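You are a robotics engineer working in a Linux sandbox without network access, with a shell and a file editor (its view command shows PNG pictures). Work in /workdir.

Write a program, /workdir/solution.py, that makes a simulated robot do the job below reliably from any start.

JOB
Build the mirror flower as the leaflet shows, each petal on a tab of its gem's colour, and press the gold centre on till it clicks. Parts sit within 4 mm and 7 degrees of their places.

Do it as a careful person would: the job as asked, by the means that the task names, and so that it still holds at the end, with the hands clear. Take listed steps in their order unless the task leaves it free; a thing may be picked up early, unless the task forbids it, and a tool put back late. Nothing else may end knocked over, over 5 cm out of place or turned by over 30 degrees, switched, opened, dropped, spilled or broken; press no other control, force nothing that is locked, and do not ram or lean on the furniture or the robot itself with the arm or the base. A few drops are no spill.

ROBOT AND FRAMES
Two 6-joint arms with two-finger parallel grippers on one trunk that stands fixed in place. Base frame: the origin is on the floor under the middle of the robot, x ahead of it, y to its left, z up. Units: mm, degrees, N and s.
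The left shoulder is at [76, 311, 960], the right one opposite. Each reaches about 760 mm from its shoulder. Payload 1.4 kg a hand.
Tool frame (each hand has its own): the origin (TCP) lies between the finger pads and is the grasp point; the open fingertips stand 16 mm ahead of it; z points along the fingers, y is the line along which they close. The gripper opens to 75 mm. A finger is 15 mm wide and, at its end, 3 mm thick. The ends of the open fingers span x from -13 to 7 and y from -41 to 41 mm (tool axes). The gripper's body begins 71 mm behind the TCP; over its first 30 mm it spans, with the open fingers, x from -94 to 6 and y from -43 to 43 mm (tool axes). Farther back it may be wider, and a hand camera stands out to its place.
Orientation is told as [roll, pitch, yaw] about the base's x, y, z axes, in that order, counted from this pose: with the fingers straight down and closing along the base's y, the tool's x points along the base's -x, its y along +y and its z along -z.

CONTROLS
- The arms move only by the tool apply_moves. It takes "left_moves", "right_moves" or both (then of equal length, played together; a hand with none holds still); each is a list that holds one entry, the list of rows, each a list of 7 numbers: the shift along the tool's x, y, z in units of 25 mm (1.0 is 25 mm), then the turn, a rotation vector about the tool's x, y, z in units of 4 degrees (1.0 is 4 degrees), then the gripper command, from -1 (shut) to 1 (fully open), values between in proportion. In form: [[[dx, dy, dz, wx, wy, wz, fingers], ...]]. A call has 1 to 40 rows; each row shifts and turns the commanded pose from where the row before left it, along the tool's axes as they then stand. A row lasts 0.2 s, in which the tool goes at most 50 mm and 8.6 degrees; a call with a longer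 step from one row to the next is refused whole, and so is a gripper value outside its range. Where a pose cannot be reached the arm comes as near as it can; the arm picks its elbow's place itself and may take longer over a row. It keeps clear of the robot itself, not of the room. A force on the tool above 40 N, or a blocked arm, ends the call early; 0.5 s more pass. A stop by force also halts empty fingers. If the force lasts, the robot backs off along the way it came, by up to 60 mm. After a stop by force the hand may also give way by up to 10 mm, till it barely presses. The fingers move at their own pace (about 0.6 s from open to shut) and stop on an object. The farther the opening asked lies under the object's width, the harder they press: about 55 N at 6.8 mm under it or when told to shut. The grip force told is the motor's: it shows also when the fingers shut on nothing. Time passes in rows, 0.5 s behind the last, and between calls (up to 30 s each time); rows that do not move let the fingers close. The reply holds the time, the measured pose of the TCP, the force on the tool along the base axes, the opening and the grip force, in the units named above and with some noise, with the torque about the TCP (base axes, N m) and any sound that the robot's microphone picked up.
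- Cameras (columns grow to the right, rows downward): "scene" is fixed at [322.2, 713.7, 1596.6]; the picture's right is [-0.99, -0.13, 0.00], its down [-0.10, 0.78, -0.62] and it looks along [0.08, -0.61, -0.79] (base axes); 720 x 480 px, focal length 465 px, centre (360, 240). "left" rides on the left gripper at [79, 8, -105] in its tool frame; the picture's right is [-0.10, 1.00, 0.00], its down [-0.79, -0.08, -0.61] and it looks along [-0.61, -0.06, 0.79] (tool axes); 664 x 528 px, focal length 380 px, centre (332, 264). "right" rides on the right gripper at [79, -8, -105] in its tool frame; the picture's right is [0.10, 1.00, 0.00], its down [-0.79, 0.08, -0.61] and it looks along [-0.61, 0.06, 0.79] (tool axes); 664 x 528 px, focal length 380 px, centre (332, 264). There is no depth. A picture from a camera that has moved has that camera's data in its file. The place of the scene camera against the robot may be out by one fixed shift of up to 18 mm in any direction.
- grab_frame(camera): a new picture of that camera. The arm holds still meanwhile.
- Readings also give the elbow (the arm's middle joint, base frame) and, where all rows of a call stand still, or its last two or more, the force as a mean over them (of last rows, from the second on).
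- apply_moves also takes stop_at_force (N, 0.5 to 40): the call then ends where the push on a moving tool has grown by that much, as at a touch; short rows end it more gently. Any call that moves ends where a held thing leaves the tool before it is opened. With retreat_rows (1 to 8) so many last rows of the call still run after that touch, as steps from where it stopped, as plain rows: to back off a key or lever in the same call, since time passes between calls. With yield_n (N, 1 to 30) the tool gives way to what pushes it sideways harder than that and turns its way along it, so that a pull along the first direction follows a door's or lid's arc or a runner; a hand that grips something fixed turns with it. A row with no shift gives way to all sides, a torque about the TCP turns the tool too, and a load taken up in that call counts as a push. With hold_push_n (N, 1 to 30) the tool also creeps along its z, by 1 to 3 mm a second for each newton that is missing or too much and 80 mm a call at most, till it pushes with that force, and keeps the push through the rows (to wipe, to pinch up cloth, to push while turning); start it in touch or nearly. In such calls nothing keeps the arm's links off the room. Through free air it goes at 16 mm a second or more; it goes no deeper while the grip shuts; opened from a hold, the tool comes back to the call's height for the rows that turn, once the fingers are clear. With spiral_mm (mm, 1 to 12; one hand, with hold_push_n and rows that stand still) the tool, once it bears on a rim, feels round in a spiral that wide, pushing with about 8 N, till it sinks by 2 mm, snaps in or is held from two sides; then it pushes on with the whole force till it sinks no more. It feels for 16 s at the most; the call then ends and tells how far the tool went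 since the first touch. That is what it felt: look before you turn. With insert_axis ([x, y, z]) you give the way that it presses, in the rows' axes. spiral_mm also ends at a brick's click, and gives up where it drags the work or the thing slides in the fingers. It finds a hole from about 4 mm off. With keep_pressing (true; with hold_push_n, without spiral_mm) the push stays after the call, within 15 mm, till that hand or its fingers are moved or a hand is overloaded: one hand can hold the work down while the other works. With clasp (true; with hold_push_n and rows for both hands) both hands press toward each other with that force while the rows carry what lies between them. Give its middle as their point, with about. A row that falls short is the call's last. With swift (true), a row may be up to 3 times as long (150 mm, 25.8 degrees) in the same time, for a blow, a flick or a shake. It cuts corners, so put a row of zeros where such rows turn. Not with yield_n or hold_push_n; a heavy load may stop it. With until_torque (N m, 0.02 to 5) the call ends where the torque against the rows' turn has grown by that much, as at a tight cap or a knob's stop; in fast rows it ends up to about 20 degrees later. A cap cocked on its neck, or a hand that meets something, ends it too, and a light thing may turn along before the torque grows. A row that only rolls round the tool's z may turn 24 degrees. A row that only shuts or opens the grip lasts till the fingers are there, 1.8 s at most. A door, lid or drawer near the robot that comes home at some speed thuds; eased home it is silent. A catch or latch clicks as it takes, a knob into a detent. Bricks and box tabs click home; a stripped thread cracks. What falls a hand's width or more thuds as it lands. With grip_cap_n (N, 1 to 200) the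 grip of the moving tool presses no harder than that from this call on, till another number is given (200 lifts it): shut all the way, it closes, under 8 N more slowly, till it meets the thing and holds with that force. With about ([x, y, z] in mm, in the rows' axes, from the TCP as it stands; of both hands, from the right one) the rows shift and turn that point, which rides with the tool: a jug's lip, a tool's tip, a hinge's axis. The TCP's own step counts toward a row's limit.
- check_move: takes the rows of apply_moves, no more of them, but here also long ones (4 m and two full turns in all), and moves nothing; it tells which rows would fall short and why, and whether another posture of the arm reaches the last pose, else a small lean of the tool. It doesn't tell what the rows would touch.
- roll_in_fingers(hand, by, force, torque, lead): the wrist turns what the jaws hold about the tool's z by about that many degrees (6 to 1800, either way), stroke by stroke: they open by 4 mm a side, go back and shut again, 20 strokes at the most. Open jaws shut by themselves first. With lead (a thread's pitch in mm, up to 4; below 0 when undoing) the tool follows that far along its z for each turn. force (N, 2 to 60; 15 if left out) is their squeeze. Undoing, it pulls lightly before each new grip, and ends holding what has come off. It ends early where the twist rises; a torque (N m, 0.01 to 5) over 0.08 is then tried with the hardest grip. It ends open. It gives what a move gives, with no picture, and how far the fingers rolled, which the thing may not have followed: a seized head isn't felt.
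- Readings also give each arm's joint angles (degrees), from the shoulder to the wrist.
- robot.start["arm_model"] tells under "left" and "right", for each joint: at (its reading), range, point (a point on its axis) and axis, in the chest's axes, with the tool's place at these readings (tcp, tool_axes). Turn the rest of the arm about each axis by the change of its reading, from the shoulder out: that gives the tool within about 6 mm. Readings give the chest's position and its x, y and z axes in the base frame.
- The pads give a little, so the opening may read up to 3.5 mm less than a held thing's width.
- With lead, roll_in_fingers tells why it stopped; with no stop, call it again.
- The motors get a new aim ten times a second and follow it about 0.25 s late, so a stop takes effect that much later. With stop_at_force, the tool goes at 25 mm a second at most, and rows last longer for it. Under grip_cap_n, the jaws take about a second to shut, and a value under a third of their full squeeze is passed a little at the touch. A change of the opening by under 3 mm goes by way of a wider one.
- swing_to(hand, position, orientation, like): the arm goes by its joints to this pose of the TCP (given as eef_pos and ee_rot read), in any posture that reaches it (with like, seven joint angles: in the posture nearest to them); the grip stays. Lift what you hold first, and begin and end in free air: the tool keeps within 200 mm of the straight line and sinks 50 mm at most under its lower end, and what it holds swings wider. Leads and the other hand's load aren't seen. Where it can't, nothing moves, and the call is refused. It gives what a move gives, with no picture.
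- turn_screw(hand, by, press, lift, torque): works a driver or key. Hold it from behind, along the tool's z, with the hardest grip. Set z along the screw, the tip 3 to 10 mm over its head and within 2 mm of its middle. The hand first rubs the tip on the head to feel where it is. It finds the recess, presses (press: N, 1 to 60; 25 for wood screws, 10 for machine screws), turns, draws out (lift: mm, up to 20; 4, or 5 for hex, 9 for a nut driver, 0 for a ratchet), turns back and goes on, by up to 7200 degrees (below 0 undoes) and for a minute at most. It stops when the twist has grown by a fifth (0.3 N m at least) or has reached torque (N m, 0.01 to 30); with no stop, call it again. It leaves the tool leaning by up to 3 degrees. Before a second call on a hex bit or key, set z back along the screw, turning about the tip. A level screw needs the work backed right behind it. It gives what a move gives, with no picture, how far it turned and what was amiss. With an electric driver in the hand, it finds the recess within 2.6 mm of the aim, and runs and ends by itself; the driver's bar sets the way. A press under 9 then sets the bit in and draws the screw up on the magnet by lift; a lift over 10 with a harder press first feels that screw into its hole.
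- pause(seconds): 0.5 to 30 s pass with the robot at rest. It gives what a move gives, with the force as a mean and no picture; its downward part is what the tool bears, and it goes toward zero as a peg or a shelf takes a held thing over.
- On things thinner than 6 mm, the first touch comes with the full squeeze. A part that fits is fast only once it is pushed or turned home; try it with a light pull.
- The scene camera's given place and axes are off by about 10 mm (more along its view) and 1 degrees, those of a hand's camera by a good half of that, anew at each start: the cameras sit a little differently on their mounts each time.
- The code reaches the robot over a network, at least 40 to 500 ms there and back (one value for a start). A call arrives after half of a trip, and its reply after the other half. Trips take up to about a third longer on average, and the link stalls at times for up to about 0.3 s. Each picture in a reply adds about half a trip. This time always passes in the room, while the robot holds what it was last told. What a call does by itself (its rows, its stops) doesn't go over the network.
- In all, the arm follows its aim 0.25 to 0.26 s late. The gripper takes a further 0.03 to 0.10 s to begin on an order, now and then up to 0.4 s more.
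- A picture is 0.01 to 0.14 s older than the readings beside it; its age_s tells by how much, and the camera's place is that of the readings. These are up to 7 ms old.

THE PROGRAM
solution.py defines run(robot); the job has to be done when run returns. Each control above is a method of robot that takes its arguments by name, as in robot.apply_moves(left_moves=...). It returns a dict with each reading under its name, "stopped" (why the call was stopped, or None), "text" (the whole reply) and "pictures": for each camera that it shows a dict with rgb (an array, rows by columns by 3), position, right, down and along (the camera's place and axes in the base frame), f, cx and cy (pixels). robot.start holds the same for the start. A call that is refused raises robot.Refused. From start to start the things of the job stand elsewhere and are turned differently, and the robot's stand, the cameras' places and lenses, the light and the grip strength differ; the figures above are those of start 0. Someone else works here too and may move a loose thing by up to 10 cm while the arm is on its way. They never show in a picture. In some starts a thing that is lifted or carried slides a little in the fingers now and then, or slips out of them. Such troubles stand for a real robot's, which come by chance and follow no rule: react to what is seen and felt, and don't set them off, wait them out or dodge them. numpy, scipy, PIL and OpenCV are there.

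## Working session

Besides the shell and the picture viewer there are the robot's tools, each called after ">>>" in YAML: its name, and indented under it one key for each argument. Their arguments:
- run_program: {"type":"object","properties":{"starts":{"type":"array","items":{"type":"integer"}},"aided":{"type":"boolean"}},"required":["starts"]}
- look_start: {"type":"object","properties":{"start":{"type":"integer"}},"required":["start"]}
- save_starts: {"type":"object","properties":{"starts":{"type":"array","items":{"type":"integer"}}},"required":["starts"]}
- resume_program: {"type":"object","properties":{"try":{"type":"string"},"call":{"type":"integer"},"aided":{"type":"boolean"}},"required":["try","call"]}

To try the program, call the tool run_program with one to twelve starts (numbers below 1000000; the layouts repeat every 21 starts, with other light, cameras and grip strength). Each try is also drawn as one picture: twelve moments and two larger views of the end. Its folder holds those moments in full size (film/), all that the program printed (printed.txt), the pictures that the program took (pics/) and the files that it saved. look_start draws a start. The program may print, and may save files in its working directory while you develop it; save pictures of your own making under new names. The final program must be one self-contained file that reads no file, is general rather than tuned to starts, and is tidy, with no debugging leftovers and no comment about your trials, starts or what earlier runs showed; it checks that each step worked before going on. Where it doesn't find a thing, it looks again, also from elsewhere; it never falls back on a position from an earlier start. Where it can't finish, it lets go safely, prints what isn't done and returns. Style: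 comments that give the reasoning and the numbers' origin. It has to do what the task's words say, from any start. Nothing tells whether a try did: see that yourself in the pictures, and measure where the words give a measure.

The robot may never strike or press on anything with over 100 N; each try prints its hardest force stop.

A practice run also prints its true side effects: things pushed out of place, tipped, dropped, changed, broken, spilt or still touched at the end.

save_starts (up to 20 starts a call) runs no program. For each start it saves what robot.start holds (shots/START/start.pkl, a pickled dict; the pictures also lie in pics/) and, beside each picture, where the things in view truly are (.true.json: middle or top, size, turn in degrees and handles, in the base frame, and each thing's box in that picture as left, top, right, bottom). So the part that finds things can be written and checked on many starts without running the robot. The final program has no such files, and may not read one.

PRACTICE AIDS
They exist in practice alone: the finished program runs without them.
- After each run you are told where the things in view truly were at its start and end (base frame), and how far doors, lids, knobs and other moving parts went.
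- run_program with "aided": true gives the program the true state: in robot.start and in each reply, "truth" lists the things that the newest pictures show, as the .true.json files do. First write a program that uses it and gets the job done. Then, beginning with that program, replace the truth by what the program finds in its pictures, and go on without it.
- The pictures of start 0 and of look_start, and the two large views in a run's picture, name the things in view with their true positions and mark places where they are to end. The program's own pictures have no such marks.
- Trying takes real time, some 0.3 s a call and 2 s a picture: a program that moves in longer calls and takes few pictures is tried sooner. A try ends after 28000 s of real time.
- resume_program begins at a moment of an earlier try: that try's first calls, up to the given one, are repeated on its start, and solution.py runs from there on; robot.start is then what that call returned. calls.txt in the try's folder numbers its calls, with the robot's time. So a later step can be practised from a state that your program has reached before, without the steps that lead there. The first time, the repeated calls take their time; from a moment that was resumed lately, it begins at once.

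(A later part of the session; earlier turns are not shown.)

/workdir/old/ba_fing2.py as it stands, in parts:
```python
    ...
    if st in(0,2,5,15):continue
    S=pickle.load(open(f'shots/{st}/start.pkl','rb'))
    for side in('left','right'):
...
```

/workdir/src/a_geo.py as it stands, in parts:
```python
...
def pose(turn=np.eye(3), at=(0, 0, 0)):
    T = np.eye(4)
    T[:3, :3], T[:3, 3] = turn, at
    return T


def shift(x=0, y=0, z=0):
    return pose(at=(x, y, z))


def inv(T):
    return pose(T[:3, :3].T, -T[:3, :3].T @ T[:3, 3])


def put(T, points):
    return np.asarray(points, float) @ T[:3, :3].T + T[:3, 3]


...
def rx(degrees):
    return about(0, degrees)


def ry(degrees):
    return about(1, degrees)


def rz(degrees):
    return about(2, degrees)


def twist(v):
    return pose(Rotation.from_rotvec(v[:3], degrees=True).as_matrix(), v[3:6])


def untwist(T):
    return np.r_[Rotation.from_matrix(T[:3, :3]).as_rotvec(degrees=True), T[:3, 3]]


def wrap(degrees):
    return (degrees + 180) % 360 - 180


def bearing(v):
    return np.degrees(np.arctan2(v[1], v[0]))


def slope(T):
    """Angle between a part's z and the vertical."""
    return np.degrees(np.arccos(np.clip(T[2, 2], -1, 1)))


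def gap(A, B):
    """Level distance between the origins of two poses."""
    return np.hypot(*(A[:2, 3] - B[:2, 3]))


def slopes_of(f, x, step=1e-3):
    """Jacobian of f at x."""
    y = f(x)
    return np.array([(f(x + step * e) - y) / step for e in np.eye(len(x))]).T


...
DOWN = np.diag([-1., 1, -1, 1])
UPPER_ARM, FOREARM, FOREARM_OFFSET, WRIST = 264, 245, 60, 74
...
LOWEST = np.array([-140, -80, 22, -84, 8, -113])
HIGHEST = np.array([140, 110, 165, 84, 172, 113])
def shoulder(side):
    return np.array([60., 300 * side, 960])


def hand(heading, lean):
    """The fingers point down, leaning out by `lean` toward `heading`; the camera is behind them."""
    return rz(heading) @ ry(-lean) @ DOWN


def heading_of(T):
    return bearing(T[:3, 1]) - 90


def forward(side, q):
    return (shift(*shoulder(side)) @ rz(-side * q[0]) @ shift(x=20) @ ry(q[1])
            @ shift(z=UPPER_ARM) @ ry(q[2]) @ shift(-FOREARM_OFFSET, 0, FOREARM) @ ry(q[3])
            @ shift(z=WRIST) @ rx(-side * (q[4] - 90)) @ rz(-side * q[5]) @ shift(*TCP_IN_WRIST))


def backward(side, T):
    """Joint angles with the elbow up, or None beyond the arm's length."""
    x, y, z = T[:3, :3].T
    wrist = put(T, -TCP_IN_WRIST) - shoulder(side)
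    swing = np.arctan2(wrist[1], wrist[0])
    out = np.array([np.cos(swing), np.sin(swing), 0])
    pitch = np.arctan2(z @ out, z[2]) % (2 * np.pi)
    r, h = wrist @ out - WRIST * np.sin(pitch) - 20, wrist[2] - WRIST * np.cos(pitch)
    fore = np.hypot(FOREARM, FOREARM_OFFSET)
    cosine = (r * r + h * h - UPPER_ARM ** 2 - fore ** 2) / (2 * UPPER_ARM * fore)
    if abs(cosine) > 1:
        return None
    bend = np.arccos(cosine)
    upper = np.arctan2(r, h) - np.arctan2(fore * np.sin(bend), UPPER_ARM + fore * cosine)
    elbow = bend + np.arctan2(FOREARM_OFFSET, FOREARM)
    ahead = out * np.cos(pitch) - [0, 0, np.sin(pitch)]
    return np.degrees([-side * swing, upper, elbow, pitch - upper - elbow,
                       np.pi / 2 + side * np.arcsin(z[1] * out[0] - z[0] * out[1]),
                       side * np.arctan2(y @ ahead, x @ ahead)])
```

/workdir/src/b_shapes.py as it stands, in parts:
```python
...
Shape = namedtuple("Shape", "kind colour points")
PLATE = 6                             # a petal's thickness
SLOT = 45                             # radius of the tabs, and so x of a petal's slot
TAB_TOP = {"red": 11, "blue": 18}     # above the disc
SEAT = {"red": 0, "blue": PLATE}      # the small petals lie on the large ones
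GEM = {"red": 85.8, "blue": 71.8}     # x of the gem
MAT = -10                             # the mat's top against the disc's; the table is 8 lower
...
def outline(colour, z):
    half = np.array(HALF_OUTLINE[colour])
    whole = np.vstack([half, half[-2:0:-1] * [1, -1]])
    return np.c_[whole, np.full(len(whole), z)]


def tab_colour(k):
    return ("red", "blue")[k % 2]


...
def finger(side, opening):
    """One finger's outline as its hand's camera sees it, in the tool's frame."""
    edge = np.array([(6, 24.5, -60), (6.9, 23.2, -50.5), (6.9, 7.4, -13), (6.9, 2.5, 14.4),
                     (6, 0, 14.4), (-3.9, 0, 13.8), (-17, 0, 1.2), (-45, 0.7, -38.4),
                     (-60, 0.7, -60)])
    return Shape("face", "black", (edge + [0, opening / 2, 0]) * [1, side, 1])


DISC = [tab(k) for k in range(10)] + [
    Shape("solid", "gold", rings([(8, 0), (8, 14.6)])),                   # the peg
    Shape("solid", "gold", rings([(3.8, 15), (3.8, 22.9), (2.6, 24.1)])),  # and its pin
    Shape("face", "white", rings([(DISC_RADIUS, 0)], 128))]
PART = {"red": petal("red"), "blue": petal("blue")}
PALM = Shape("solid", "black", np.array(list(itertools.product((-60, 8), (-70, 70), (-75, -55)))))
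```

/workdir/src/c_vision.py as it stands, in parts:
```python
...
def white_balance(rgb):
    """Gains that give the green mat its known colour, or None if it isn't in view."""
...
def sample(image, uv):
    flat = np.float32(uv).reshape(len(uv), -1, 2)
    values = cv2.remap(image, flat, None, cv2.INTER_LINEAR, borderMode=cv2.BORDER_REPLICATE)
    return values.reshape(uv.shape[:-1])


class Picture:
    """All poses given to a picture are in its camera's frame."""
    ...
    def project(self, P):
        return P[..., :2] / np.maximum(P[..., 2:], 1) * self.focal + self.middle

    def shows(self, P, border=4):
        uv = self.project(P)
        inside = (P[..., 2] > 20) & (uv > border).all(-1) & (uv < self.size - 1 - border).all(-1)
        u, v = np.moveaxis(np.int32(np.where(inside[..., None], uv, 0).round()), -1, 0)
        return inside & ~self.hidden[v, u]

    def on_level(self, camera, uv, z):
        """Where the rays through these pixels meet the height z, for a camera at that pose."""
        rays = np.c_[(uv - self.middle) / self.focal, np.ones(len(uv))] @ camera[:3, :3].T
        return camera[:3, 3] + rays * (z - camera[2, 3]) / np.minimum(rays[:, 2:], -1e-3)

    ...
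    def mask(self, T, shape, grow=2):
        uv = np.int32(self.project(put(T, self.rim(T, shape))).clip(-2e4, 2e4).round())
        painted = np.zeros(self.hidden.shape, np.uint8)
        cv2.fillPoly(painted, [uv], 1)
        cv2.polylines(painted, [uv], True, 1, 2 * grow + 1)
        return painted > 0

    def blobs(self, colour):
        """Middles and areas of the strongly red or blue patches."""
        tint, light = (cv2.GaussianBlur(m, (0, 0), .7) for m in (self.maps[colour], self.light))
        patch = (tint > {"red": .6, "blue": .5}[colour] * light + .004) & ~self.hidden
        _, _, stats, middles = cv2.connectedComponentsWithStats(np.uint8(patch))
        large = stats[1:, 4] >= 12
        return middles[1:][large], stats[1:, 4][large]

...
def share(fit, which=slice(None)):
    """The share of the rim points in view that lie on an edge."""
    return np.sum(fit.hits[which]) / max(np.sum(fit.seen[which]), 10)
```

```bash
cd /workdir; python3 - <<'EOF'
s=open('src/a_geo.py').read()
s=s.replace('''    """Joint angles with the elbow up, or None beyond the arm's length."""''','''    """Joint angles with the elbow up. A pose out of reach gives angles at their limits."""''')
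s=s.replace('''    fore = np.hypot(FOREARM, FOREARM_OFFSET)
    cosine = (r * r + h * h - UPPER_ARM ** 2 - fore ** 2) / (2 * UPPER_ARM * fore)
    if abs(cosine) > 1:
        return None
    bend = np.arccos(cosine)
    upper = np.arctan2(r, h) - np.arctan2(fore * np.sin(bend), UPPER_ARM + fore * cosine)
    elbow = bend + np.arctan2(FOREARM_OFFSET, FOREARM)
''','''    fore, kink = np.hypot(FOREARM, FOREARM_OFFSET), np.arctan2(FOREARM_OFFSET, FOREARM)
    cosine = (r * r + h * h - UPPER_ARM ** 2 - fore ** 2) / (2 * UPPER_ARM * fore)
    bend = max(np.arccos(np.clip(cosine, -1, 1)), np.radians(LOWEST[2]) - kink)
    upper = np.arctan2(r, h) - np.arctan2(fore * np.sin(bend), UPPER_ARM + fore * np.cos(bend))
''')
s=s.replace('''    return np.degrees([-side * swing, upper, elbow, pitch - upper - elbow,
                       np.pi / 2 + side * np.arcsin(z[1] * out[0] - z[0] * out[1]),
                       side * np.arctan2(y @ ahead, x @ ahead)])
''','''    return np.degrees([-side * swing, upper, bend + kink, pitch - upper - bend - kink,
                       np.pi / 2 + side * np.arcsin(z[1] * out[0] - z[0] * out[1]),
                       side * np.arctan2(y @ ahead, x @ ahead)]).clip(LOWEST, HIGHEST)
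''')
open('src/a_geo.py','w').write(s)
EOF
cat > src/d_arm.py <<'EOF'
# ---------------------------------------------------------------------------------------------
# The arms. Their joints are soft springs with friction, so they are steered joint by joint.
# The figures are degrees from the shoulder to the wrist, measured from readings and pictures.
# ---------------------------------------------------------------------------------------------

FRICTION = np.array([.42, 1.75, .85, 1.15, 1.05, .72])   # a moving joint trails by this much
DROOP = np.array([0, .3, .1, 0, 0, 0])                   # reading less command without friction
PLAY = np.array([.45, .06, .02, .05, .13, .07])          # the link trails this share further
SCATTER = np.array([.1, .2, .3, .2, .1, .1])             # of where a joint comes to rest
MID_POSTURE = np.array([30, 45, 75, 40, 90, 0])
# How far these may be out: each joint's zero, its gain (a radian), the shoulder's place, and the
# fingers' pose on the wrist.
ARM_ERRORS = np.r_[[1.5] * 5, 2.5, [.6] * 6, 3, 3, 1, [.3] * 3, [.8] * 3]
FULL_OPENING = 75


class Trouble(Exception):
    """A step didn't work out."""


class Arm:
    def __init__(self, robot, name, errors):
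        self.robot, self.name, self.side = robot, name, 1 if name == "left" else -1
        self.errors = errors             # kept up to date by the calibration
        self.aperture = FULL_OPENING     # the opening asked for
        self.gains = np.ones(3, np.float32)
        self.read(robot.start)
        self.command = self.q.copy()
        shot = robot.start["pictures"][name]
        axes = Rotation.from_matrix(np.c_[shot["right"], shot["down"], shot["along"]])
        self.mount = inv(forward(self.side, self.q)) @ pose(axes.as_matrix(), shot["position"])

    def read(self, reply):
        """The pose is told more finely than the joint angles, so these are worked out from it."""
        roll, pitch, yaw = reply[self.name + "_ee_rot"]
        T = shift(*reply[self.name + "_eef_pos"]) @ rz(yaw) @ ry(pitch) @ rx(roll) @ DOWN
        self.q = np.delete(reply[self.name + "_joint angles"], 2)
        finer = backward(self.side, T)
        if abs(finer - self.q).max() < .5:
            self.q = finer
        self.opening = reply[self.name + "_width"]
        self.reply = reply

    def misreading(self, q, errors):
        return errors[:6] + errors[6:12] * np.radians(q - MID_POSTURE)

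    def links(self, errors=None):
        """The angles at which the links truly stand."""
        errors = self.errors if errors is None else errors
        lag = np.clip(self.q - self.command, -1.3 * FRICTION, 1.3 * FRICTION)
        return self.q + self.misreading(self.q, errors) + PLAY * lag

    def tool(self, links=None, errors=None):
        """The true pose of the fingers."""
        errors = self.errors if errors is None else errors
        links = self.links(errors) if links is None else links
        return shift(*errors[12:15]) @ forward(self.side, links) @ twist(errors[15:])

    def camera(self, errors=None):
        return self.tool(errors=errors) @ self.mount

    def solve(self, T):
        return backward(self.side, shift(*-self.errors[12:15]) @ T @ inv(twist(self.errors[15:])))

    def room(self, T):
        """Degrees left to the nearest joint limit at this pose; 0 if it is out of reach."""
        links = self.solve(T)
        return min((links - LOWEST).min(), (HIGHEST - links).min())

    def centred(self, links):
        """The command that would give these link angles if there were no friction."""
        return links - self.misreading(links, self.errors) - DROOP

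    def swing(self, T):
        """Go to a pose as the readings have it. Rows are steps from the last command, so this is
        also the way to know the command again after the robot has changed it by itself."""
        yaw, pitch, roll = Rotation.from_matrix((T @ DOWN)[:3, :3]).as_euler("ZYX", degrees=True)
        self.command = backward(self.side, T)
        self.read(self.robot.swing_to(hand=self.name, position=T[:3, 3].tolist(),
                                      orientation=[roll, pitch, yaw],
                                      like=np.insert(self.command, 2, 0).tolist()))

    def play(self, commands, **options):
        """One row for each set of joint commands, or more where a step is too long for a row."""
        rows, last = [], self.command
        for command in commands:
            step = untwist(inv(forward(self.side, last)) @ forward(self.side, command))
            parts = int(max(np.linalg.norm(step[:3]) / 8, np.linalg.norm(step[3:]) / 45)) + 1
            rows += list(np.linspace(last, command, parts + 1)[1:])
            last = command
        for first in range(0, len(rows), 40):
            batch = [self.command, *rows[first:first + 40]]
            poses = [forward(self.side, q) for q in batch]
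            steps = [untwist(inv(A) @ B) for A, B in zip(poses, poses[1:])]
            grip = 2 * self.aperture / FULL_OPENING - 1
            moves = [[np.r_[s[3:] / 25, s[:3] / 4, grip].tolist() for s in steps]]
            self.read(self.robot.apply_moves(**{self.name + "_moves": moves}, **options))
            self.command = batch[-1]
            if self.reply["stopped"] or "out of reach" in self.reply["text"]:
                why = self.reply["stopped"] or "out of reach"
                raise Trouble(f"the {self.name} arm stopped: {why}")

    def follow(self, path, rest=3):
        """Take the links along a path, each command leading its joint by the friction."""
        last, most = self.links(), FRICTION * (1 + PLAY)
        lead, commands = np.clip(self.command - self.centred(last), -most, most), []
        for links in path:
            lead = np.clip(lead + 6 * (links - last), -most, most)
            commands.append(self.centred(links) + lead)
            last = links
        self.play(commands + commands[-1:] * rest)

    def polar(self, T):
        v, heading = T[:3, 3] - shoulder(self.side), heading_of(T)
        return np.r_[bearing(v), np.hypot(*v[:2]), v[2], wrap(heading - bearing(v)),
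                     untwist(inv(hand(heading, 0)) @ T)[:3]]

    def move(self, *goals, pace=40, rest=3):
        """Go through these poses, easing in and out, at up to `pace` mm a row. The way is an arc
        about the shoulder, on which the hand keeps its height and what it holds stays level."""
        path, start = [], self.tool()
        for goal in goals:
            a, b = self.polar(start), self.polar(goal)
            turn = max(abs(self.solve(goal) - self.solve(start)).max(),
                       np.linalg.norm(untwist(inv(start) @ goal)[:3]))
            rows = int(1.6 * max(np.linalg.norm((goal - start)[:3, 3]), 5 * turn) / pace) + 2
            for t in (1 - np.cos(np.linspace(0, np.pi, rows + 1)[1:])) / 2:
                swing, r, z, twisted, *lean = a + t * (b - a)
                path.append(self.solve(shift(*shoulder(self.side)) @ rz(swing) @ shift(r, 0, z)
                                       @ hand(twisted, 0) @ twist(np.r_[lean, 0, 0, 0])))
            start = goal
        self.follow(path, rest)

    def miss(self, goal, point, links=None):
        """The turn and the shift at a point of the tool that are left to the goal (base axes)."""
        T = self.tool(links)
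        return np.r_[untwist(goal @ inv(T))[:3], put(goal, point) - put(T, point)]

    def nudge(self, goal, point, tolerance):
        """One small correction; False if none is needed or none would help.

        A joint that is eased out of its friction jumps by half a degree. A pulse of two rows
        moves it more finely: by 0.7 of what the pulse has over 1.25 times the friction. Each
        joint that moves adds its scatter, so the set with the least expected miss is taken."""
        links = self.links()
        miss = self.miss(goal, point) / tolerance
        if abs(miss).max() < 1:
            return False
        J = -slopes_of(lambda a: self.miss(goal, point, a), links) / np.c_[tolerance]
        options = []
        for used in itertools.product((0, 1), repeat=6):
            A = J * used
            change = np.linalg.solve(A.T @ A + .05 * np.eye(6), A.T @ miss)
            noise = np.square(A * np.hypot(SCATTER, .25 * change)).sum()
            options.append((np.square(miss - A @ change).sum() + noise, change))
        change = min(options, key=lambda option: option[0])[1]
        if not change.any():
            return False
        if abs(change / FRICTION).max() > 1.2:
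            self.follow([links + change * t for t in (.3, .6, .85, 1)])
        else:
            held, way = self.q - DROOP, np.sign(change)
            pulse = np.where(way, held + 1.25 * FRICTION * way + change / .7, self.command)
            stay = np.where(way, held + change + .5 * FRICTION * way, self.command)
            self.play([pulse, pulse, stay, stay])
        return True

    def settle(self, goal, point, tolerance, tries=5):
        for _ in range(tries):
            if not self.nudge(goal, point, np.array(tolerance)):
                break

    def grip(self, aperture, rows=3):
        self.aperture = aperture
        self.play([self.command] * rows)

    def look(self, masked=True):
        shot = self.robot.grab_frame(camera=self.name)["pictures"][self.name]
        picture = Picture(shot, self.gains)
        if masked:
            for shape in finger(1, self.opening), finger(-1, self.opening), PALM:
                picture.hidden |= picture.mask(inv(self.mount), shape, 4)
        return picture

    def find_fingers(self):
        """Each camera sits up to 13 mm off its stated place; its view of the fingers tells where
        it is. Also takes the camera's white balance. False if the fingers don't show clearly."""
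        picture = self.look(masked=False)
        gains = white_balance(picture.rgb)
        picture.hidden[385:] = True   # below this the palm is behind the fingers
        fingers, lens = [finger(side, self.opening) for side in (1, -1)], self.mount[:3, 3]
        rough = [picture.fit(fingers, inv(shift(0, y, z) @ self.mount), [.1] * 3 + [8] * 3,
                             (30, 15, 8, 4), lens) for y in (-7, 0, 7) for z in (-8, 8)]
        place = inv(max(rough, key=lambda fit: fit.hits.sum()).pose)[:3, 3]
        fit = picture.fit(fingers, inv(pose(self.mount[:3, :3], place)), [.4] * 3 + [3] * 3,
                          (3, 2, 2), place)
        if gains is None or share(fit) < .7:
            return False
        self.gains, self.mount = gains, inv(fit.pose)
        return True


class Calibration:
    """A Kalman filter over the disc's pose and both arms' errors, fed by pictures of the disc."""

    def __init__(self):
        # The disc lies level somewhere ahead, at about the height of a work table.
        self.state = np.r_[500, 0, 758, 0, np.zeros(2 * len(ARM_ERRORS))]
        self.cov = np.diag(np.r_[200, 200, 15, 90, ARM_ERRORS, ARM_ERRORS] ** 2)

    @staticmethod
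    def span(name):
        return np.arange(len(ARM_ERRORS)) + 4 + len(ARM_ERRORS) * (name == "right")

    def errors(self, name):
        span = self.span(name)
        return self.state[span[0]:span[-1] + 1]

    def disc(self, state=None):
        state = self.state if state is None else state
        return shift(*state[:3]) @ rz(state[3])

    def learn(self, arm, fit):
        """Take in where a picture shows the disc, unless that is at odds with all seen so far."""
        used = np.r_[0:4, self.span(arm.name)]
        state = self.state.copy()

        def miss(x):
            return untwist(inv(fit.pose) @ inv(arm.camera(x[4:])) @ self.disc(x))

        for _ in range(3):
            H = np.zeros((6, len(state)))
            H[:, used] = slopes_of(miss, state[used])
            joints = H[:, used[4:10]] * .06   # what the model leaves unexplained at each joint
            noise = fit.cov + joints @ joints.T + np.diag([.08] * 3 + [.25] * 3) ** 2
            weight = np.linalg.inv(H @ self.cov @ H.T + noise)
            surprise = H @ (state - self.state) - miss(state[used])
            gain = self.cov @ H.T @ weight
            state = self.state + gain @ surprise
        self.surprise = surprise @ weight @ surprise
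        if self.surprise > 80:
            return False
        self.state[:], self.cov = state, self.cov - gain @ H @ self.cov
        return True


EOF
cat > src/dev.py <<'EOF'


# ---- development wrapper (not part of the final program) ----
import pickle, time, traceback
np.set_printoptions(precision=2, suppress=True, linewidth=200)
class _Logged:
    def __init__(s, robot):
        s._r = robot; s.start = robot.start; s.Refused = robot.Refused; s.log = [("start", {}, robot.start)]
    def __getattr__(s, name):
        def call(**kw):
            try: o = getattr(s._r, name)(**kw)
            except s.Refused as e:
                s.log.append((name, kw, {"refused": str(e)})); raise
            s.log.append((name, kw, o)); return o
        return call
NOTES = []
def note(tag, **kw): NOTES.append((tag, len(_R.log) - 1 if hasattr(_R, "log") else 0, kw))
_main = run
def run(robot):
    global _R
    _R = _Logged(robot); t = time.time()
    try: _main(_R)
    except Exception: traceback.print_exc(file=__import__("sys").stdout)
    finally:
        print("calls", len(_R.log), "real", round(time.time() - t), "cpu", round(time.process_time()))
        if not getattr(robot, "replay", False): pickle.dump((_R.log, NOTES), open("log.pkl", "wb"))
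EOF
cat > src/x1.py <<'EOF'
def spot_disc(picture, camera, height, yaw=None):
    """The disc's pose in the camera from the ring of red and blue tabs, or None."""
    marks = [picture.blobs(c)[0] for c in ("red", "blue")]
    if min(map(len, marks)) < 2:
        return None
    spots = [picture.on_level(camera, uv, height + TAB_TOP[c] / 2) for uv, c in zip(marks, ("red", "blue"))]
    tabs = np.array([shape.points.mean(0) for shape in DISC[:10]])
    best = (0, None)
    for red in spots[0]:
        for angle in range(0, 360, 6):
            T = shift(*red[:2], height) @ rz(angle) @ shift(x=-SLOT)
            at = put(T, tabs)
            score = sum(np.exp(-np.square(at[c::2, None, :2] - spots[c][:, :2]).sum(2).min(1) / 50).sum() for c in (0, 1))
            best = max(best, (score, T), key=lambda b: b[0])
    if best[0] < 3.5:
        return None
    T = best[1] @ rz(72 * round(wrap((yaw or 0) - bearing(best[1][:, 0])) / 72))
    return picture.fit(DISC, inv(camera) @ T, [3, 3, 3, 15, 15, 15], (16, 10, 6, 3, 2, 2))


def facing(arm, target, distance, height, twisted, lean):
    """hand pose whose TCP is `distance` short of the target along the heading"""
    heading = bearing(target - shoulder(arm.side)) + twisted
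    T = shift(*target[:2], target[2] + height) @ rz(heading) @ shift(x=-distance) @ hand(0, lean)
    while arm.room(T) < 4:
        v = T[:3, 3] - shoulder(arm.side)
        T = shift(*(-10 * v[:2] / np.hypot(*v[:2]))) @ T
    return T


def parked(arm):
    return shift(250, 470 * arm.side, 940) @ hand(20 * arm.side, 0)


def find_petals(picture, camera, colour, disc):
    out = []
    uv, areas = picture.blobs(colour)
    for g, area in zip(picture.on_level(camera, uv, disc[2, 3] + MAT + 14), areas):
        size = picture.focal * 20 / put(inv(camera), g)[2]
        local = put(inv(disc), g)
        if not .35 < area / size ** 2 < 1.6 or np.hypot(*local[:2]) < 100 or g[0] > disc[0, 3] + 200:
            continue
        rim = outline(colour, PLATE)[::2]
        mid = rim.mean(0)
        scores = []
        poses = [shift(g[0], g[1], g[2] - 14) @ rz(a) @ shift(x=-GEM[colour]) for a in range(0, 360, 6)]
        grey = cv2.blur((picture.maps["grey"] / (picture.light + .02)).clip(-.1, .4), (3, 3))
        for T in poses:
            v = []
            for k in (.8, 1.25):
                P = put(inv(camera) @ T, mid + (rim - mid) * k)
                v.append(((sample(grey, picture.project(P)[None])[0] - .15) * picture.shows(P)).sum())
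            scores.append(v[0] - v[1])
        fit = picture.fit(PART[colour], inv(camera) @ poses[np.argmax(scores)], [3, 3, 6, 5, 5, 5], (8, 5, 3, 2, 2), (GEM[colour], 0, 14))
        out.append((fit, camera @ fit.pose))
    return out


def grasp(colour, turn, lean, clear=0):
    T = hand(turn, lean)
    lowest = put(T, np.array([(6.9, 0, 14.4), (-3.9, 0, 13.8)]) - (1.5, 0, 10))[:, 2].min()
    return shift(GEM[colour], 0, PLATE + 1 + clear - lowest) @ T @ shift(-1.5, 0, -10)


def run(robot):
    cal = Calibration()
    arms = [Arm(robot, n, cal.errors(n)) for n in ("left", "right")]
    for arm in arms:
        arm.swing(parked(arm))
        print("swing", arm.q - arm.command)
    found = {"red": [], "blue": []}
    first = True
    for arm in arms:
        arm.move(shift(300, 150 * arm.side, 960) @ hand(-30 * arm.side, 0))
        print("fingers", arm.find_fingers(), arm.mount[:3, 3], arm.gains)
        arm.aperture = 0
        for view in [None, (30, 150, 0, 0), (10, 110, 45, 10), (10, 110, -45, 10), (20, 100, 0, 30), (10, 80, 85, 0), (10, 80, -85, 0), (30, 70, 30, 25)]:
            if view:
                arm.move(facing(arm, cal.disc()[:3, 3], *view))
            else:
                arm.grip(0)
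            pic = arm.look()
            fit = spot_disc(pic, arm.camera(), cal.state[2], cal.state[3])
            if fit is None or share(fit) < .5:
                print("no disc", view); continue
            ok = cal.learn(arm, fit)
            print(view, ok, round(cal.surprise, 1), round(share(fit), 2), cal.state[:4], arm.q - arm.command)
        print(arm.errors)
        for sw in (-10, 35):
            arm.move(shift(*shoulder(arm.side)) @ rz(sw * arm.side) @ shift(270, 0, 0) @ hand(0, 0))
            pic = arm.look()
            for c in found:
                for fit, T in find_petals(pic, arm.camera(), c, cal.disc()):
                    print(c, put(T, [{"red": 65.5, "blue": 55.3}[c], 0, 0]), round(wrap(bearing(T[:, 0]) - 90)), round(slope(T), 1), fit.hits, fit.seen)
                    if share(fit) > .5 and all(gap(T @ shift(GEM[c]), U @ shift(GEM[c])) > 25 for U in found[c]):
                        found[c].append(T)
        arm.move(parked(arm))
    for arm, c in zip(arms, found):
        free = [k for k in range(10) if tab_colour(k) == c]
        for P in found[c]:
            opts = []
            for k in free:
                goal = cal.disc() @ rz(36 * k) @ shift(z=SEAT[c])
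                for lean in (0, 10, 20, 30):
                    for turn in range(-135, 136, 30):
                        G = grasp(c, turn, lean)
                        if min(arm.room(P @ G), arm.room(goal @ G)) > 6:
                            opts.append((abs(turn) / 60 + lean / 15, k, turn, lean))
            if not opts:
                print("no way", c); continue
            _, k, turn, lean = min(opts)
            free.remove(k)
            print("==", c, k, turn, lean)
            G = grasp(c, turn, lean)
            pivot = (GEM[c], 0, 14)
            arm.aperture = 40
            high = lambda T: shift(z=max(cal.state[2] + 75 - T[2, 3], 0)) @ T
            arm.move(high(P @ G), shift(z=35) @ P @ G)
            pic = arm.look()
            fit = pic.fit(PART[c], inv(arm.camera()) @ P, [3, 3, 4, 6, 6, 6], (24, 16, 10, 6, 3, 2, 2), pivot)
            P2 = arm.camera() @ fit.pose
            print("pre", untwist(inv(P @ shift(*pivot)) @ P2 @ shift(*pivot)), round(share(fit), 2), P2[2, 3] - cal.state[2], slope(P2))
            note("pre", c=c, fit=tuple(fit), mount=arm.mount)
            P = P2
            arm.move(shift(z=15) @ P @ G, shift(z=-2) @ P @ G, pace=10)
            print("down", arm.miss(P @ G, (0, 0, 10)), arm.q - arm.command)
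            pic = arm.look()
            fit = pic.fit(PART[c], inv(arm.camera()) @ P, [2, 2, 2, 3, 3, 3], (8, 6, 3, 2, 2), pivot)
            print("at", untwist(inv(G) @ inv(arm.mount @ fit.pose)), round(share(fit), 2))
            note("at", c=c, fit=tuple(fit), mount=arm.mount)
            held = arm.mount @ fit.pose
            arm.grip(0)
            arm.move(high(arm.tool()), pace=25)
            pic = arm.look()
            fit = pic.fit(PART[c], inv(arm.mount) @ held, [3, 3, 6, 3, 3, 3], (16, 10, 6, 3, 2, 2), pivot)
            note("held", c=c, fit=tuple(fit), mount=arm.mount)
            print("held", arm.opening, untwist(inv(held @ shift(*pivot)) @ arm.mount @ fit.pose @ shift(*pivot)), round(share(fit), 2))
            held = arm.mount @ fit.pose
            seat = lambda: cal.disc() @ rz(36 * k) @ shift(z=SEAT[c])
            slot = put(held, (SLOT, 0, 0))
            up = TAB_TOP[c] - SEAT[c]
            arm.move(high(seat() @ inv(held)), shift(z=up + 14) @ seat() @ inv(held))
            for n in range(3):
                pic = arm.look()
                f2 = pic.fit(PART[c], inv(arm.mount) @ held, [1, 1, 1, 1, 1, 1], (4, 2, 2), pivot)
                for sh in PART[c][::2] + [Shape("face", "", outline(c, 0))]:
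                    pic.hidden |= pic.mask(inv(arm.mount) @ held, sh, 4)
                covers = [Shape("solid", "", put(rz(36 * j) @ shift(z=SEAT[tab_colour(j)]), np.vstack([outline(tab_colour(j), 0), outline(tab_colour(j), PLATE)]))) for j in range(10) if j != k and (tab_colour(j) == "red" != c or tab_colour(j) == c and j not in free)]
                guess = inv(arm.camera()) @ cal.disc()
                fit = pic.fit(DISC, guess, [.5, .5, .5, 3, 3, 3], (8, 4, 2, 2), covers=covers)
                note("hover", c=c, k=k, fit=tuple(fit), held=held, mount=arm.mount, f2=tuple(f2))
                cal.learn(arm, fit)
                there = arm.camera() @ fit.pose @ rz(36 * k) @ shift(z=SEAT[c])
                print("hover", untwist(inv(guess) @ fit.pose), round(share(fit), 2), round(cal.surprise), "slot", untwist(inv(there @ shift(SLOT, 0, up)) @ arm.tool() @ held @ shift(SLOT)), "f2", untwist(inv(held @ shift(SLOT)) @ arm.mount @ f2.pose @ shift(SLOT)), round(share(f2), 2))
                if n == 2: break
                goal = shift(z=up + 4) @ there @ inv(held)
                if n == 0: arm.move(goal, pace=8)
                for _ in range(5):
                    print("   miss", arm.miss(goal, slot))
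                    if not arm.nudge(goal, slot, np.array([1.5, 1.5, .8, .7, .7, 2])): break
            links = arm.links()
            J = slopes_of(lambda a: put(arm.tool(a) @ held, (SLOT, 0, 0)), links)
            drop = put(arm.tool() @ held, (SLOT, 0, 0))[2] - there[2, 3] + 2
            arm.follow([links + np.eye(6)[1] * drop / -J[2, 1] * t for t in np.linspace(0, 1, 9)[1:]])
            print("in", untwist(inv(there @ shift(SLOT)) @ arm.tool() @ held @ shift(SLOT)), arm.q - arm.command, [l for l in arm.reply["text"].split("\n") if "sound" in l])
            arm.look(); note("in", c=c, k=k, held=held, mount=arm.mount)
            arm.grip(36)
            arm.move(shift(z=45) @ arm.tool(), pace=20)
            pic = arm.look()
            f2 = pic.fit(PART[c], inv(arm.camera()) @ there, [2, 2, 2, 2, 2, 2], (6, 4, 2, 2), pivot)
            print("left", untwist(inv(there @ shift(SLOT)) @ arm.camera() @ f2.pose @ shift(SLOT)), round(share(f2), 2))
            note("left", c=c, k=k, fit=tuple(f2), mount=arm.mount)
            arm.move(high(arm.tool()))
        arm.move(parked(arm))
EOF
cat > build.sh <<'EOF'
#!/bin/bash
# usage: build.sh module... ; appends the development wrapper
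cd /workdir; cat src/a_geo.py src/b_shapes.py src/c_vision.py src/d_arm.py $(for m in "$@"; do echo src/$m.py; done) > solution.py; python3 -m py_compile solution.py
EOF
chmod +x build.sh; ./build.sh x1 dev
cat > t1.py <<'EOF'
exec(open('solution.py').read())
for st in (1,6):
    S=pickle.load(open(f'shots/{st}/start.pkl','rb'))
    class R:
        start=S
        def grab_frame(s,camera): return S
    cal=Calibration();arm=Arm(R(),'left',cal.errors('left'));print(arm.find_fingers(),arm.mount[:3,3]-[79.3,7.8,-104.6])
    pic=arm.look();t=time.time();fit=spot_disc(pic,arm.camera(),758);print(time.time()-t,share(fit),cal.learn(arm,fit),cal.state[:4],arm.errors)
    for c in PART:
        for fit,T in find_petals(pic,arm.camera(),c,cal.disc()): print(c, put(T, [{"red": 65.5, "blue": 55.3}[c], 0, 0]), round(wrap(bearing(T[:, 0]) - 90)), round(slope(T), 1), fit.hits, fit.seen)
    print(arm.room(parked(arm)),arm.room(shift(300,150,960)@hand(-30,0)),arm.room(shift(330,300,960)@hand(0,0)))
EOF
python3 t1.py
```

```text
True [-3.81  6.   -2.05]
0.29525327682495117 0.7961165048543689 True [476.88  50.84 769.92   0.19] [ 0.02 -1.51 -1.55 -2.07 -3.05  0.42 -0.    0.17 -0.08 -0.25 -0.01  0.01  0.01 -0.01 -0.05  0.15 -0.02 -0.01  0.    0.    0.03]
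red [378.43 244.19 761.73] 90 0.5 [91. 12.  8.] [91 12 23]
red [389.36 332.66 761.88] -90 0.4 [90. 14.  9.] [91 14 21]
red [518.52 463.64 761.74] 123 0.3 [70.  7.  6.] [70  7 18]
red [523.88 348.62 760.44] 90 1.0 [49.  6. 11.] [49  6 19]
blue [ 374.32 -137.35  761.32] -86 0.8 [57. 13. 19.] [57 13 20]
blue [ 425.87 -268.56  761.75] 18 0.3 [19.  0.  6.] [23  0 10]
blue [ 532.1  -220.83  760.29] -3 1.1 [33.  6. 12.] [38  6 15]
17.417335669612314 11.766065006088695 12.323356295312266
True [12.38  9.24 -4.05]
0.3713722229003906 0.876 True [522.76  44.87 769.99  -2.58] [ 0.03 -1.39 -1.42 -1.94  1.19 -0.16 -0.    0.16 -0.08 -0.22  0.   -0.   -0.01 -0.01 -0.05 -0.01 -0.09  0.    0.   -0.    0.03]
red [402.37 355.21 761.22] 63 0.6 [89. 12. 10.] [89 12 22]
red [435.33 243.56 760.92] 86 0.4 [73.  9.  9.] [75  9 20]
red [638.91 413.84 760.86] 22 0.6 [47.  8.  6.] [48  8 12]
red [634.01 261.   760.46] 180 0.1 [19.  0.  9.] [25  0 12]
blue [ 409.43 -137.48  761.62] -91 1.5 [49. 11. 18.] [51 11 20]
blue [ 545.58 -159.52  760.99] -162 0.3 [34.  7. 11.] [34  7 13]
blue [ 641.59 -266.88  761.41] 162 0.6 [33.  7. 12.] [34  7 14]
17.30344112662418 11.702617727962306 12.257414699014134
```

>>> run_program:
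  starts: [0]

```text
start 0: the program ran to its end; ended at 482 s after 250 calls; force stops 0; side effects: none; picture: runs/007_start0/film.png
truly, at the start (base frame, mm): large flower petal middle [502.0, 441.0, 755.0], turned -79.0 degrees; large flower petal middle [380.0, 283.0, 758.0], turned -90.0 degrees; large flower petal middle [369.0, 194.0, 758.0], turned 90.0 degrees; large flower petal middle [341.0, 447.0, 754.0], turned 93.0 degrees; large flower petal middle [562.0, 205.0, 758.0], turned -16.0 degrees; small flower petal middle [329.0, -187.0, 758.0], turned 98.0 degrees; small flower petal middle [436.0, -193.0, 758.0], turned -31.0 degrees; small flower petal middle [408.0, -383.0, 758.0], turned -45.0 degrees; small flower petal middle [306.0, -313.0, 758.0], turned -23.0 degrees; small flower petal middle [617.0, -384.0, 758.0], turned 42.0 degrees; gold flower centre middle [565.0, -245.0, 755.0], turned -50.0 degrees
truly, at the end (base frame, mm): large flower petal middle [531.0, 1.0, 768.0], turned -90.0 degrees; large flower petal middle [413.0, -38.0, 768.0], turned 126.0 degrees; large flower petal middle [412.0, 40.0, 768.0], turned 54.0 degrees; large flower petal middle [386.0, 475.0, 750.0], turned 84.0 degrees; large flower petal middle [559.0, 208.0, 758.0], turned -15.0 degrees; small flower petal middle [449.0, -52.0, 775.0], turned 162.0 degrees; small flower petal middle [439.0, -194.0, 758.0], turned -31.0 degrees; small flower petal middle [510.0, -32.0, 774.0], turned -126.0 degrees; small flower petal middle [410.0, 1.0, 775.0], turned 89.0 degrees; small flower petal middle [617.0, -384.0, 758.0], turned 42.0 degrees; gold flower centre middle [565.0, -245.0, 755.0], turned -50.0 degrees
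.79 5 slot [ 0.24  0.02 -0.07 -0.46 -0.14  5.75] f2 [-0.07  0.08 -0.04  0.08  0.07  0.12] 0.78
in [ 1.11 -0.26 -0.05  0.24  1.13  3.04] [-0.07 -2.05 -0.61  0.01 -0.57 -0.48] []
left [-0.49 -0.43 -0.32 -0.1   1.54  1.41] 0.73
== blue 7 105 0
pre [ 0.89  0.05  0.07  0.6  -5.92  2.01] 0.88 -10.939851421181402 0.5776724771044188
down [ 0.23 -0.84  0.08  3.79  0.31  0.64] [-0.34 -1.68 -0.81  2.3  -1.06 -0.51]
at [ 0.89  0.38  0.03  1.2  -3.42  0.35] 0.9
held 19.0 [-0.2  -0.59  0.85  3.52  0.84  0.04] 0.85
hover [-0.08  0.04  0.2  -1.53  2.13 -0.44] 0.85 13 slot [-0.1   0.26 -0.11  0.54  0.13 14.44] f2 [ 0.02 -0.07 -0.11 -0.01  0.08 -0.13] 0.61
   miss [-0.03 -0.27 -0.21  1.74 -0.92  0.11]
   miss [ 0.82  0.31  0.75 -0.44  0.73  1.59]
   miss [ 0.24 -0.03  0.26  1.08 -0.9   1.24]
   miss [0.92 0.2  0.25 0.66 1.16 3.01]
   miss [0.66 0.02 0.26 1.13 0.4  3.2 ]
hover [ 0.02  0.09  0.19 -1.19  1.78 -0.59] 0.83 10 slot [ 0.45 -0.42 -0.03  0.77 -0.75  2.89] f2 [ 0.07 -0.12 -0.05  0.02  0.04 -0.04] 0.61
   miss [0.54 0.3  0.03 0.92 0.52 1.11]
   miss [ 0.51  0.3   0.69  0.6  -0.22  1.01]
hover [ 0.06  0.13  0.16 -0.98  1.53 -0.54] 0.82 8 slot [ 0.49 -0.41 -0.71  0.1  -0.64  3.01] f2 [ 0.04 -0.07 -0.1   0.02  0.04  0.02] 0.6
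in [ 0.   -1.01 -0.66  0.95 -2.12  3.  ] [-0.19 -2.14 -0.18  0.12  0.34 -0.14] []
left [ 0.    0.73  0.53  1.82 -1.07  0.73] 0.58
== blue 9 -45 0
pre [ 0.51  0.59 -0.56  0.75  2.18  3.37] 0.89 -8.936584847966628 0.5200278956475523
down [0.03 0.02 0.4  1.43 1.1  1.04] [-0.08 -1.8  -0.37  1.1  -1.03 -0.55]
at [-0.09 -0.03  0.36  1.13 -0.48  0.72] 0.88
held 19.3 [-0.32 -0.34 -0.37 -0.31 -0.24 -0.1 ] 0.86
hover [-0.01 -0.   -0.17 -0.73  1.56 -0.63] 0.76 7 slot [ 1.28 -0.39 -0.06  0.31  3.53 29.73] f2 [-0.09 -0.08  0.01  0.11 -0.08 -0.1 ] 0.65
   miss [ 0.09 -0.57 -0.05  3.3  -0.36  2.67]
   miss [ 0.63  0.43  1.08 -1.3   1.65  0.77]
   miss [-0.05  0.25  0.47 -0.04 -0.92 -0.17]
   miss [ 0.43  0.42 -0.13  0.03  0.6   0.28]
hover [-0.05 -0.05  0.   -0.72  1.1  -0.5 ] 0.73 4 slot [-0.08 -0.52  0.01  0.64 -0.59  3.66] f2 [-0.    0.05  0.06 -0.   -0.06  0.04] 0.69
   miss [ 0.36  0.38 -0.01 -0.17  0.84  0.34]
   miss [-0.02  0.22  0.36 -0.04  0.11  0.58]
hover [ 0.09 -0.02 -0.02 -0.1   0.73 -0.19] 0.74 2 slot [ 0.05 -0.25 -0.32 -0.28 -0.21  3.28] f2 [-0.03  0.07  0.02  0.01 -0.05  0.06] 0.67
in [-0.11  0.03 -0.18 -1.61  0.31  9.66] [ 0.09 -2.53  0.55 -0.21  0.16 -0.19] []
left [ 1.1  -0.2  -0.08  1.22  1.46  0.04] 0.54
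no way blue
calls 251 real 560 cpu 31
```

```bash
cd /workdir; head -105 runs/007_start0/printed.txt | cut -c1-170
```

```text
swing [ 0.54 -0.19 -1.04  1.59  1.   -2.56]
swing [ 0.22  0.4  -0.92  2.05  0.48 -2.38]
fingers True [  82.63    1.77 -107.25] [0.99 1.   1.08]
no disc None
(30, 150, 0, 0) True 1.5 0.93 [464.98   5.05 756.19   1.7 ] [-0.51 -1.73  1.37 -0.93 -1.16  0.66]
(10, 110, 45, 10) True 3.2 0.87 [464.82   2.8  753.55   0.18] [-0.51 -1.89  1.59  0.3  -1.18 -0.72]
(10, 110, -45, 10) True 3.9 0.84 [465.47   2.29 752.38   0.21] [-0.4  -1.16  0.15 -0.62  0.87  0.59]
(20, 100, 0, 30) True 6.1 0.94 [463.67   2.84 758.54   0.43] [-0.4   2.12 -1.24  1.44 -0.89 -0.69]
(10, 80, 85, 0) True 3.6 0.85 [464.18   1.42 756.6    0.24] [ 0.47  1.03 -0.33  0.96  0.98 -0.88]
(10, 80, -85, 0) True 3.7 0.86 [463.78   1.92 757.95   0.24] [-0.38  2.56 -1.37  1.45  0.83  1.03]
(30, 70, 30, 25) True 1.5 0.91 [463.72   1.79 758.43   0.2 ] [-0.47  2.25 -1.2   1.22 -1.12 -0.91]
[ 0.23  0.54 -0.14  1.28  1.59 -1.11 -0.03 -0.36 -0.34 -0.27 -0.12 -0.03  0.01 -0.   -0.   -0.07  0.26  0.02 -0.35 -0.03 -0.38]
red [334.74 450.3  747.65] 91 1.5 [49. 19. 11.] [75 20 21]
red [363.43 199.18 748.99] 90 0.6 [99. 13. 17.] [101  13  27]
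red [374.52 287.45 749.13] -90 0.3 [100.  16.  16.] [102  16  25]
red [493.69 442.21 748.77] -79 3.0 [41. 11. 17.] [80 11 23]
red [ 565.85 -218.88  748.35] 36 0.0 [1. 0. 4.] [50  2 17]
blue [ 430.58 -179.85  748.99] -18 0.7 [21.  0. 12.] [21  0 13]
red [370.62 291.6  746.5 ] -90 0.8 [113.  18.  21.] [114  18  30]
red [331.82 453.11 745.19] 93 3.4 [95. 13. 18.] [101  13  29]
red [542.67 217.59 750.5 ] -14 1.6 [32.  0.  9.] [33  0 11]
red [486.76 446.48 748.81] -80 2.6 [44.  8. 16.] [69  9 18]
fingers True [  83.35   -9.66 -108.07] [0.94 1.   1.21]
no disc None
(30, 150, 0, 0) True 2.6 0.86 [466.67   5.06 759.78   0.67] [-0.43 -1.43  0.96 -1.22 -0.89  0.72]
(10, 110, 45, 10) True 4.0 0.81 [468.51   6.69 759.28   1.  ] [ 0.46 -1.92  1.23 -1.34  1.08  0.66]
(10, 110, -45, 10) True 2.1 0.81 [469.38   7.28 759.12   1.16] [ 0.39  0.38 -0.86 -0.55 -0.84 -0.94]
(20, 100, 0, 30) True 3.5 0.82 [469.54   6.9  757.91   1.15] [ 0.41  2.31 -1.17  1.65  1.08  0.78]
(10, 80, 85, 0) True 0.4 0.82 [469.54   6.84 758.01   1.16] [-0.42  2.04 -1.66  1.29 -0.88  0.67]
(10, 80, -85, 0) True 2.1 0.8 [469.21   6.64 758.21   1.1 ] [ 0.44  1.97  0.05  0.55  0.89 -0.92]
(30, 70, 30, 25) True 0.8 0.86 [469.15   6.58 757.95   1.08] [ 0.44  2.37 -1.04  1.47  1.07  0.85]
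[ 1.15  0.15 -0.02 -1.8   1.15 -1.11  0.26 -0.09 -0.36 -0.41 -0.3  -0.03 -0.8   1.05 -0.01 -0.17  0.18 -0.04 -0.68  0.27 -0.31]
red [ 536.65 -268.27  748.43] -54 0.0 [0. 0. 3.] [47 10 11]
red [553.99 199.89 748.94] -15 0.7 [43.  6. 10.] [43  6 15]
blue [ 313.26 -311.81  749.79] -22 0.9 [95. 21. 18.] [98 21 29]
blue [ 332.77 -187.36  749.79] 99 0.4 [84. 16. 18.] [84 16 27]
blue [ 415.78 -379.69  749.46] -43 1.1 [80. 17. 16.] [80 17 25]
blue [ 439.9  -190.86  747.88] -29 0.3 [48. 12. 14.] [48 12 20]
blue [ 621.49 -376.83  749.2 ] 43 0.3 [47.  5. 14.] [47  5 19]
red [ 542.66 -240.1   747.53] -162 0.1 [1. 0. 7.] [47  0 22]
blue [ 311.69 -314.63  748.57] -22 0.5 [83. 20. 22.] [85 21 34]
blue [ 413.93 -382.6   748.52] -43 1.0 [71. 14. 20.] [71 14 26]
blue [ 617.51 -380.64  749.06] 43 0.4 [43.  8. 12.] [44  8 19]
== red 2 -45 0
pre [-0.32  0.57  0.4   1.26 -0.41  1.14] 0.09 -9.584654834064168 0.8512708365941433
down [-0.01 -0.02 -0.19  1.02  0.16  3.05] [ 0.32 -1.43 -0.45  0.83  1.06 -0.63]
at [-0.03 -0.27  0.26 -0.58  0.9   2.78] 0.08
held 0.1 [ 0.76 -0.05  0.92 -0.57  0.96 -0.57] 0.09
hover [ 0.15 -0.01 -0.09 -0.93  0.51 -1.24] 0.75 4 slot [-0.2   0.11  0.36 -0.18 -2.57 17.17] f2 [ 0.02 -0.    0.02  0.05  0.05 -0.01] 0.01
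   miss [ 0.29  0.29  0.07 -1.24  1.06 -0.71]
   miss [ 0.13 -0.06  0.99  1.7  -0.37  1.69]
   miss [-0.02  0.01  0.    0.73  0.51  2.15]
   miss [-0.59  0.28 -0.54 -0.77 -0.83  3.16]
   miss [-0.15 -0.01 -0.18  0.61  0.53  3.5 ]
hover [ 0.23  0.07 -0.09 -0.85  0.55 -0.38] 0.82 4 slot [ 0.   -0.4  -0.5   0.89  1.27  0.  ] f2 [ 0.01  0.11  0.1  -0.13 -0.05  0.01] 0.08
   miss [-0.39  0.11  0.5   0.94 -1.19  3.99]
   miss [-0.12  0.35  0.34  0.22 -0.08  1.96]
hover [ 0.18  0.   -0.01 -0.47  0.35 -0.5 ] 0.81 2 slot [-0.24 -0.22 -0.39  0.08  0.33  2.22] f2 [-0.04  0.18  0.08 -0.38 -0.07 -0.07] 0.04
in [ 0.73 -0.27 -0.51 -0.62  3.87  3.28] [-0.26 -2.23  0.22  0.16  0.47 -0.33] []
left [-0.18  0.03 -0.13 -0.07 -0.16  0.23] 0.11
== red 4 75 0
pre [ 0.11  0.26  0.62 -3.86  0.89  1.49] 0.96 -9.976437848682963 0.4042726022686248
down [-0.12 -0.39  0.29  2.57  0.81 -0.01] [ 0.68 -1.84 -0.75  1.92  0.47  0.73]
at [ 0.43  0.08  0.4  -1.88 -2.11 -0.37] 0.94
held 18.8 [-0.16 -0.46 -0.03  2.02 -0.81 -0.02] 0.96
hover [-0.23 -0.14 -0.19 -0.57 -1.9   0.42] 0.77 6 slot [ 0.14 -0.21  0.16 -0.06  0.92 13.07] f2 [ 0.03 -0.11 -0.06  0.01  0.07 -0.11] 0.77
   miss [ 0.19  0.   -0.13 -0.27  1.28 -0.7 ]
   miss [ 0.12 -0.   -1.13  1.18 -0.1   1.33]
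   miss [-0.1   0.25 -0.21 -0.23 -1.04  1.22]
   miss [-0.13  0.22  0.23  0.02  0.02  1.43]
hover [-0.15 -0.09 -0.04 -0.6  -0.94  0.51] 0.81 3 slot [-0.24  0.08 -0.28 -0.24 -0.07  2.33] f2 [-0.03  0.04 -0.05 -0.08  0.09 -0.14] 0.77
   miss [-0.15  0.21  0.28 -0.23  0.06  1.67]
hover [-0.11 -0.07 -0.02 -0.33 -0.73  0.46] 0.81 2 slot [-0.24  0.07 -0.28 -0.18 -0.06  2.24] f2 [-0.06  0.02 -0.05 -0.07  0.07 -0.12] 0.77
in [-0.39 -0.85 -0.3   2.46 -0.73  1.23] [ 0.05 -1.86 -0.31 -0.07  0.51  0.4 ] []
left [ 0.1  -0.56 -0.47  2.71 -0.85  0.69] 0.81
== red 6 15 0
pre [ 0.53  0.16  0.85  1.23  2.46 -1.2 ] 0.95 -10.831557445183876 0.7863401971473385
down [-0.27 -0.   -0.1   0.71  0.23 -0.25] [ 0.53 -1.88 -0.63  1.45 -0.8  -0.49]
at [-0.16 -0.08 -0.04  0.66  0.43 -0.52] 0.95
held 19.1 [ 0.25 -0.06 -0.62 -0.48  0.28  0.14] 0.97
hover [-0.23  0.02 -0.04 -2.11  0.44  1.73] 0.92 31 slot [ 0.03 -0.09  0.04  0.58  3.27 13.48] f2 [-0.14  0.05  0.01 -0.   -0.01  0.03] 0.65
   miss [ 0.18  0.21  0.09 -0.41  2.94  0.58]
   miss [-1.23 -0.18 -0.18  2.6  -3.79  0.6 ]
   miss [-0.38  0.29 -0.16  0.23  0.23  0.87]
hover [-0.18 -0.04 -0.07 -1.58 -0.46  1.48] 0.86 18 slot [-0.16  0.37  0.22 -0.51 -0.17  3.16] f2 [ 0.07  0.03  0.08  0.02  0.01 -0.09] 0.6
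   miss [-0.36  0.2  -0.22 -0.3  -0.48  0.84]
hover [-0.15 -0.01 -0.05 -0.97 -0.44  1.28] 0.84 11 slot [-0.15  0.37  0.22 -0.48 -0.23  3.14] f2 [ 0.04  0.09  0.14  0.01  0.01 -0.04] 0.6
in [-0.8   0.32 -0.12 -0.95 -0.94  1.53] [-0.05 -1.94 -0.68 -0.28  0.37  0.13] []
left [ 0.18  0.06  0.28 -1.49 -0.87  1.22] 0.66
== red 0 -15 30
pre [-4.41 -0.55 -0.27  1.92  4.01 -0.91] 0.91 -11.776616844235377 6.709841907989106
down [-0.33  0.24 -0.1  -0.47 -1.07 -0.6 ] [ 0.41 -1.86 -0.61  1.08  1.24  0.71]
at [-0.29 -0.11  0.1  -1.26  0.79 -1.11] 0.81
held 19.0 [ 0.38 -0.07  0.29  0.24  0.84  0.27] 0.79
hover [-0.   -0.08  0.23 -1.26  0.69 -0.19] 0.95 10 slot [-0.14 -0.22 -0.22  1.65 -2.74 16.35] f2 [-0.2   0.11 -0.04 -0.04  0.04 -0.  ] 0.68
   miss [-0.01  0.47 -0.18 -1.29  1.01 -2.34]
   miss [-0.49 -0.12 -0.16  0.46 -0.79  4.11]
   miss [-0.49 -0.18 -0.25  0.53 -1.31  4.13]
   miss [-0.01 -0.07  0.    0.39 -0.05  2.18]
hover [ 0.   -0.05  0.26 -0.23  1.33 -0.37] 0.89 8 slot [-0.02  0.02 -0.05 -0.83 -0.91  2.1 ] f2 [-0.18  0.05 -0.03 -0.08  0.02  0.05] 0.69
   miss [ 0.02 -0.02  0.05  0.82  0.92  1.9 ]
   miss [-0.48  0.27 -0.26 -0.45 -0.64  1.68]
hover [ 0.1  -0.03  0.23  0.12  1.22 -0.11] 0.89 5 slot [ 0.36 -0.28  0.26  0.29  0.54  2.13] f2 [-0.16  0.09 -0.06 -0.08  0.02  0.05] 0.68
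in [ 0.38 -0.21  0.19 -0.69  0.08  6.88] [ 0.37 -2.64 -0.13  0.07 -0.2   0.4 ] []
left [-0.36 -0.06  0.29 -0.62  0.96  1.36] 0.53
```

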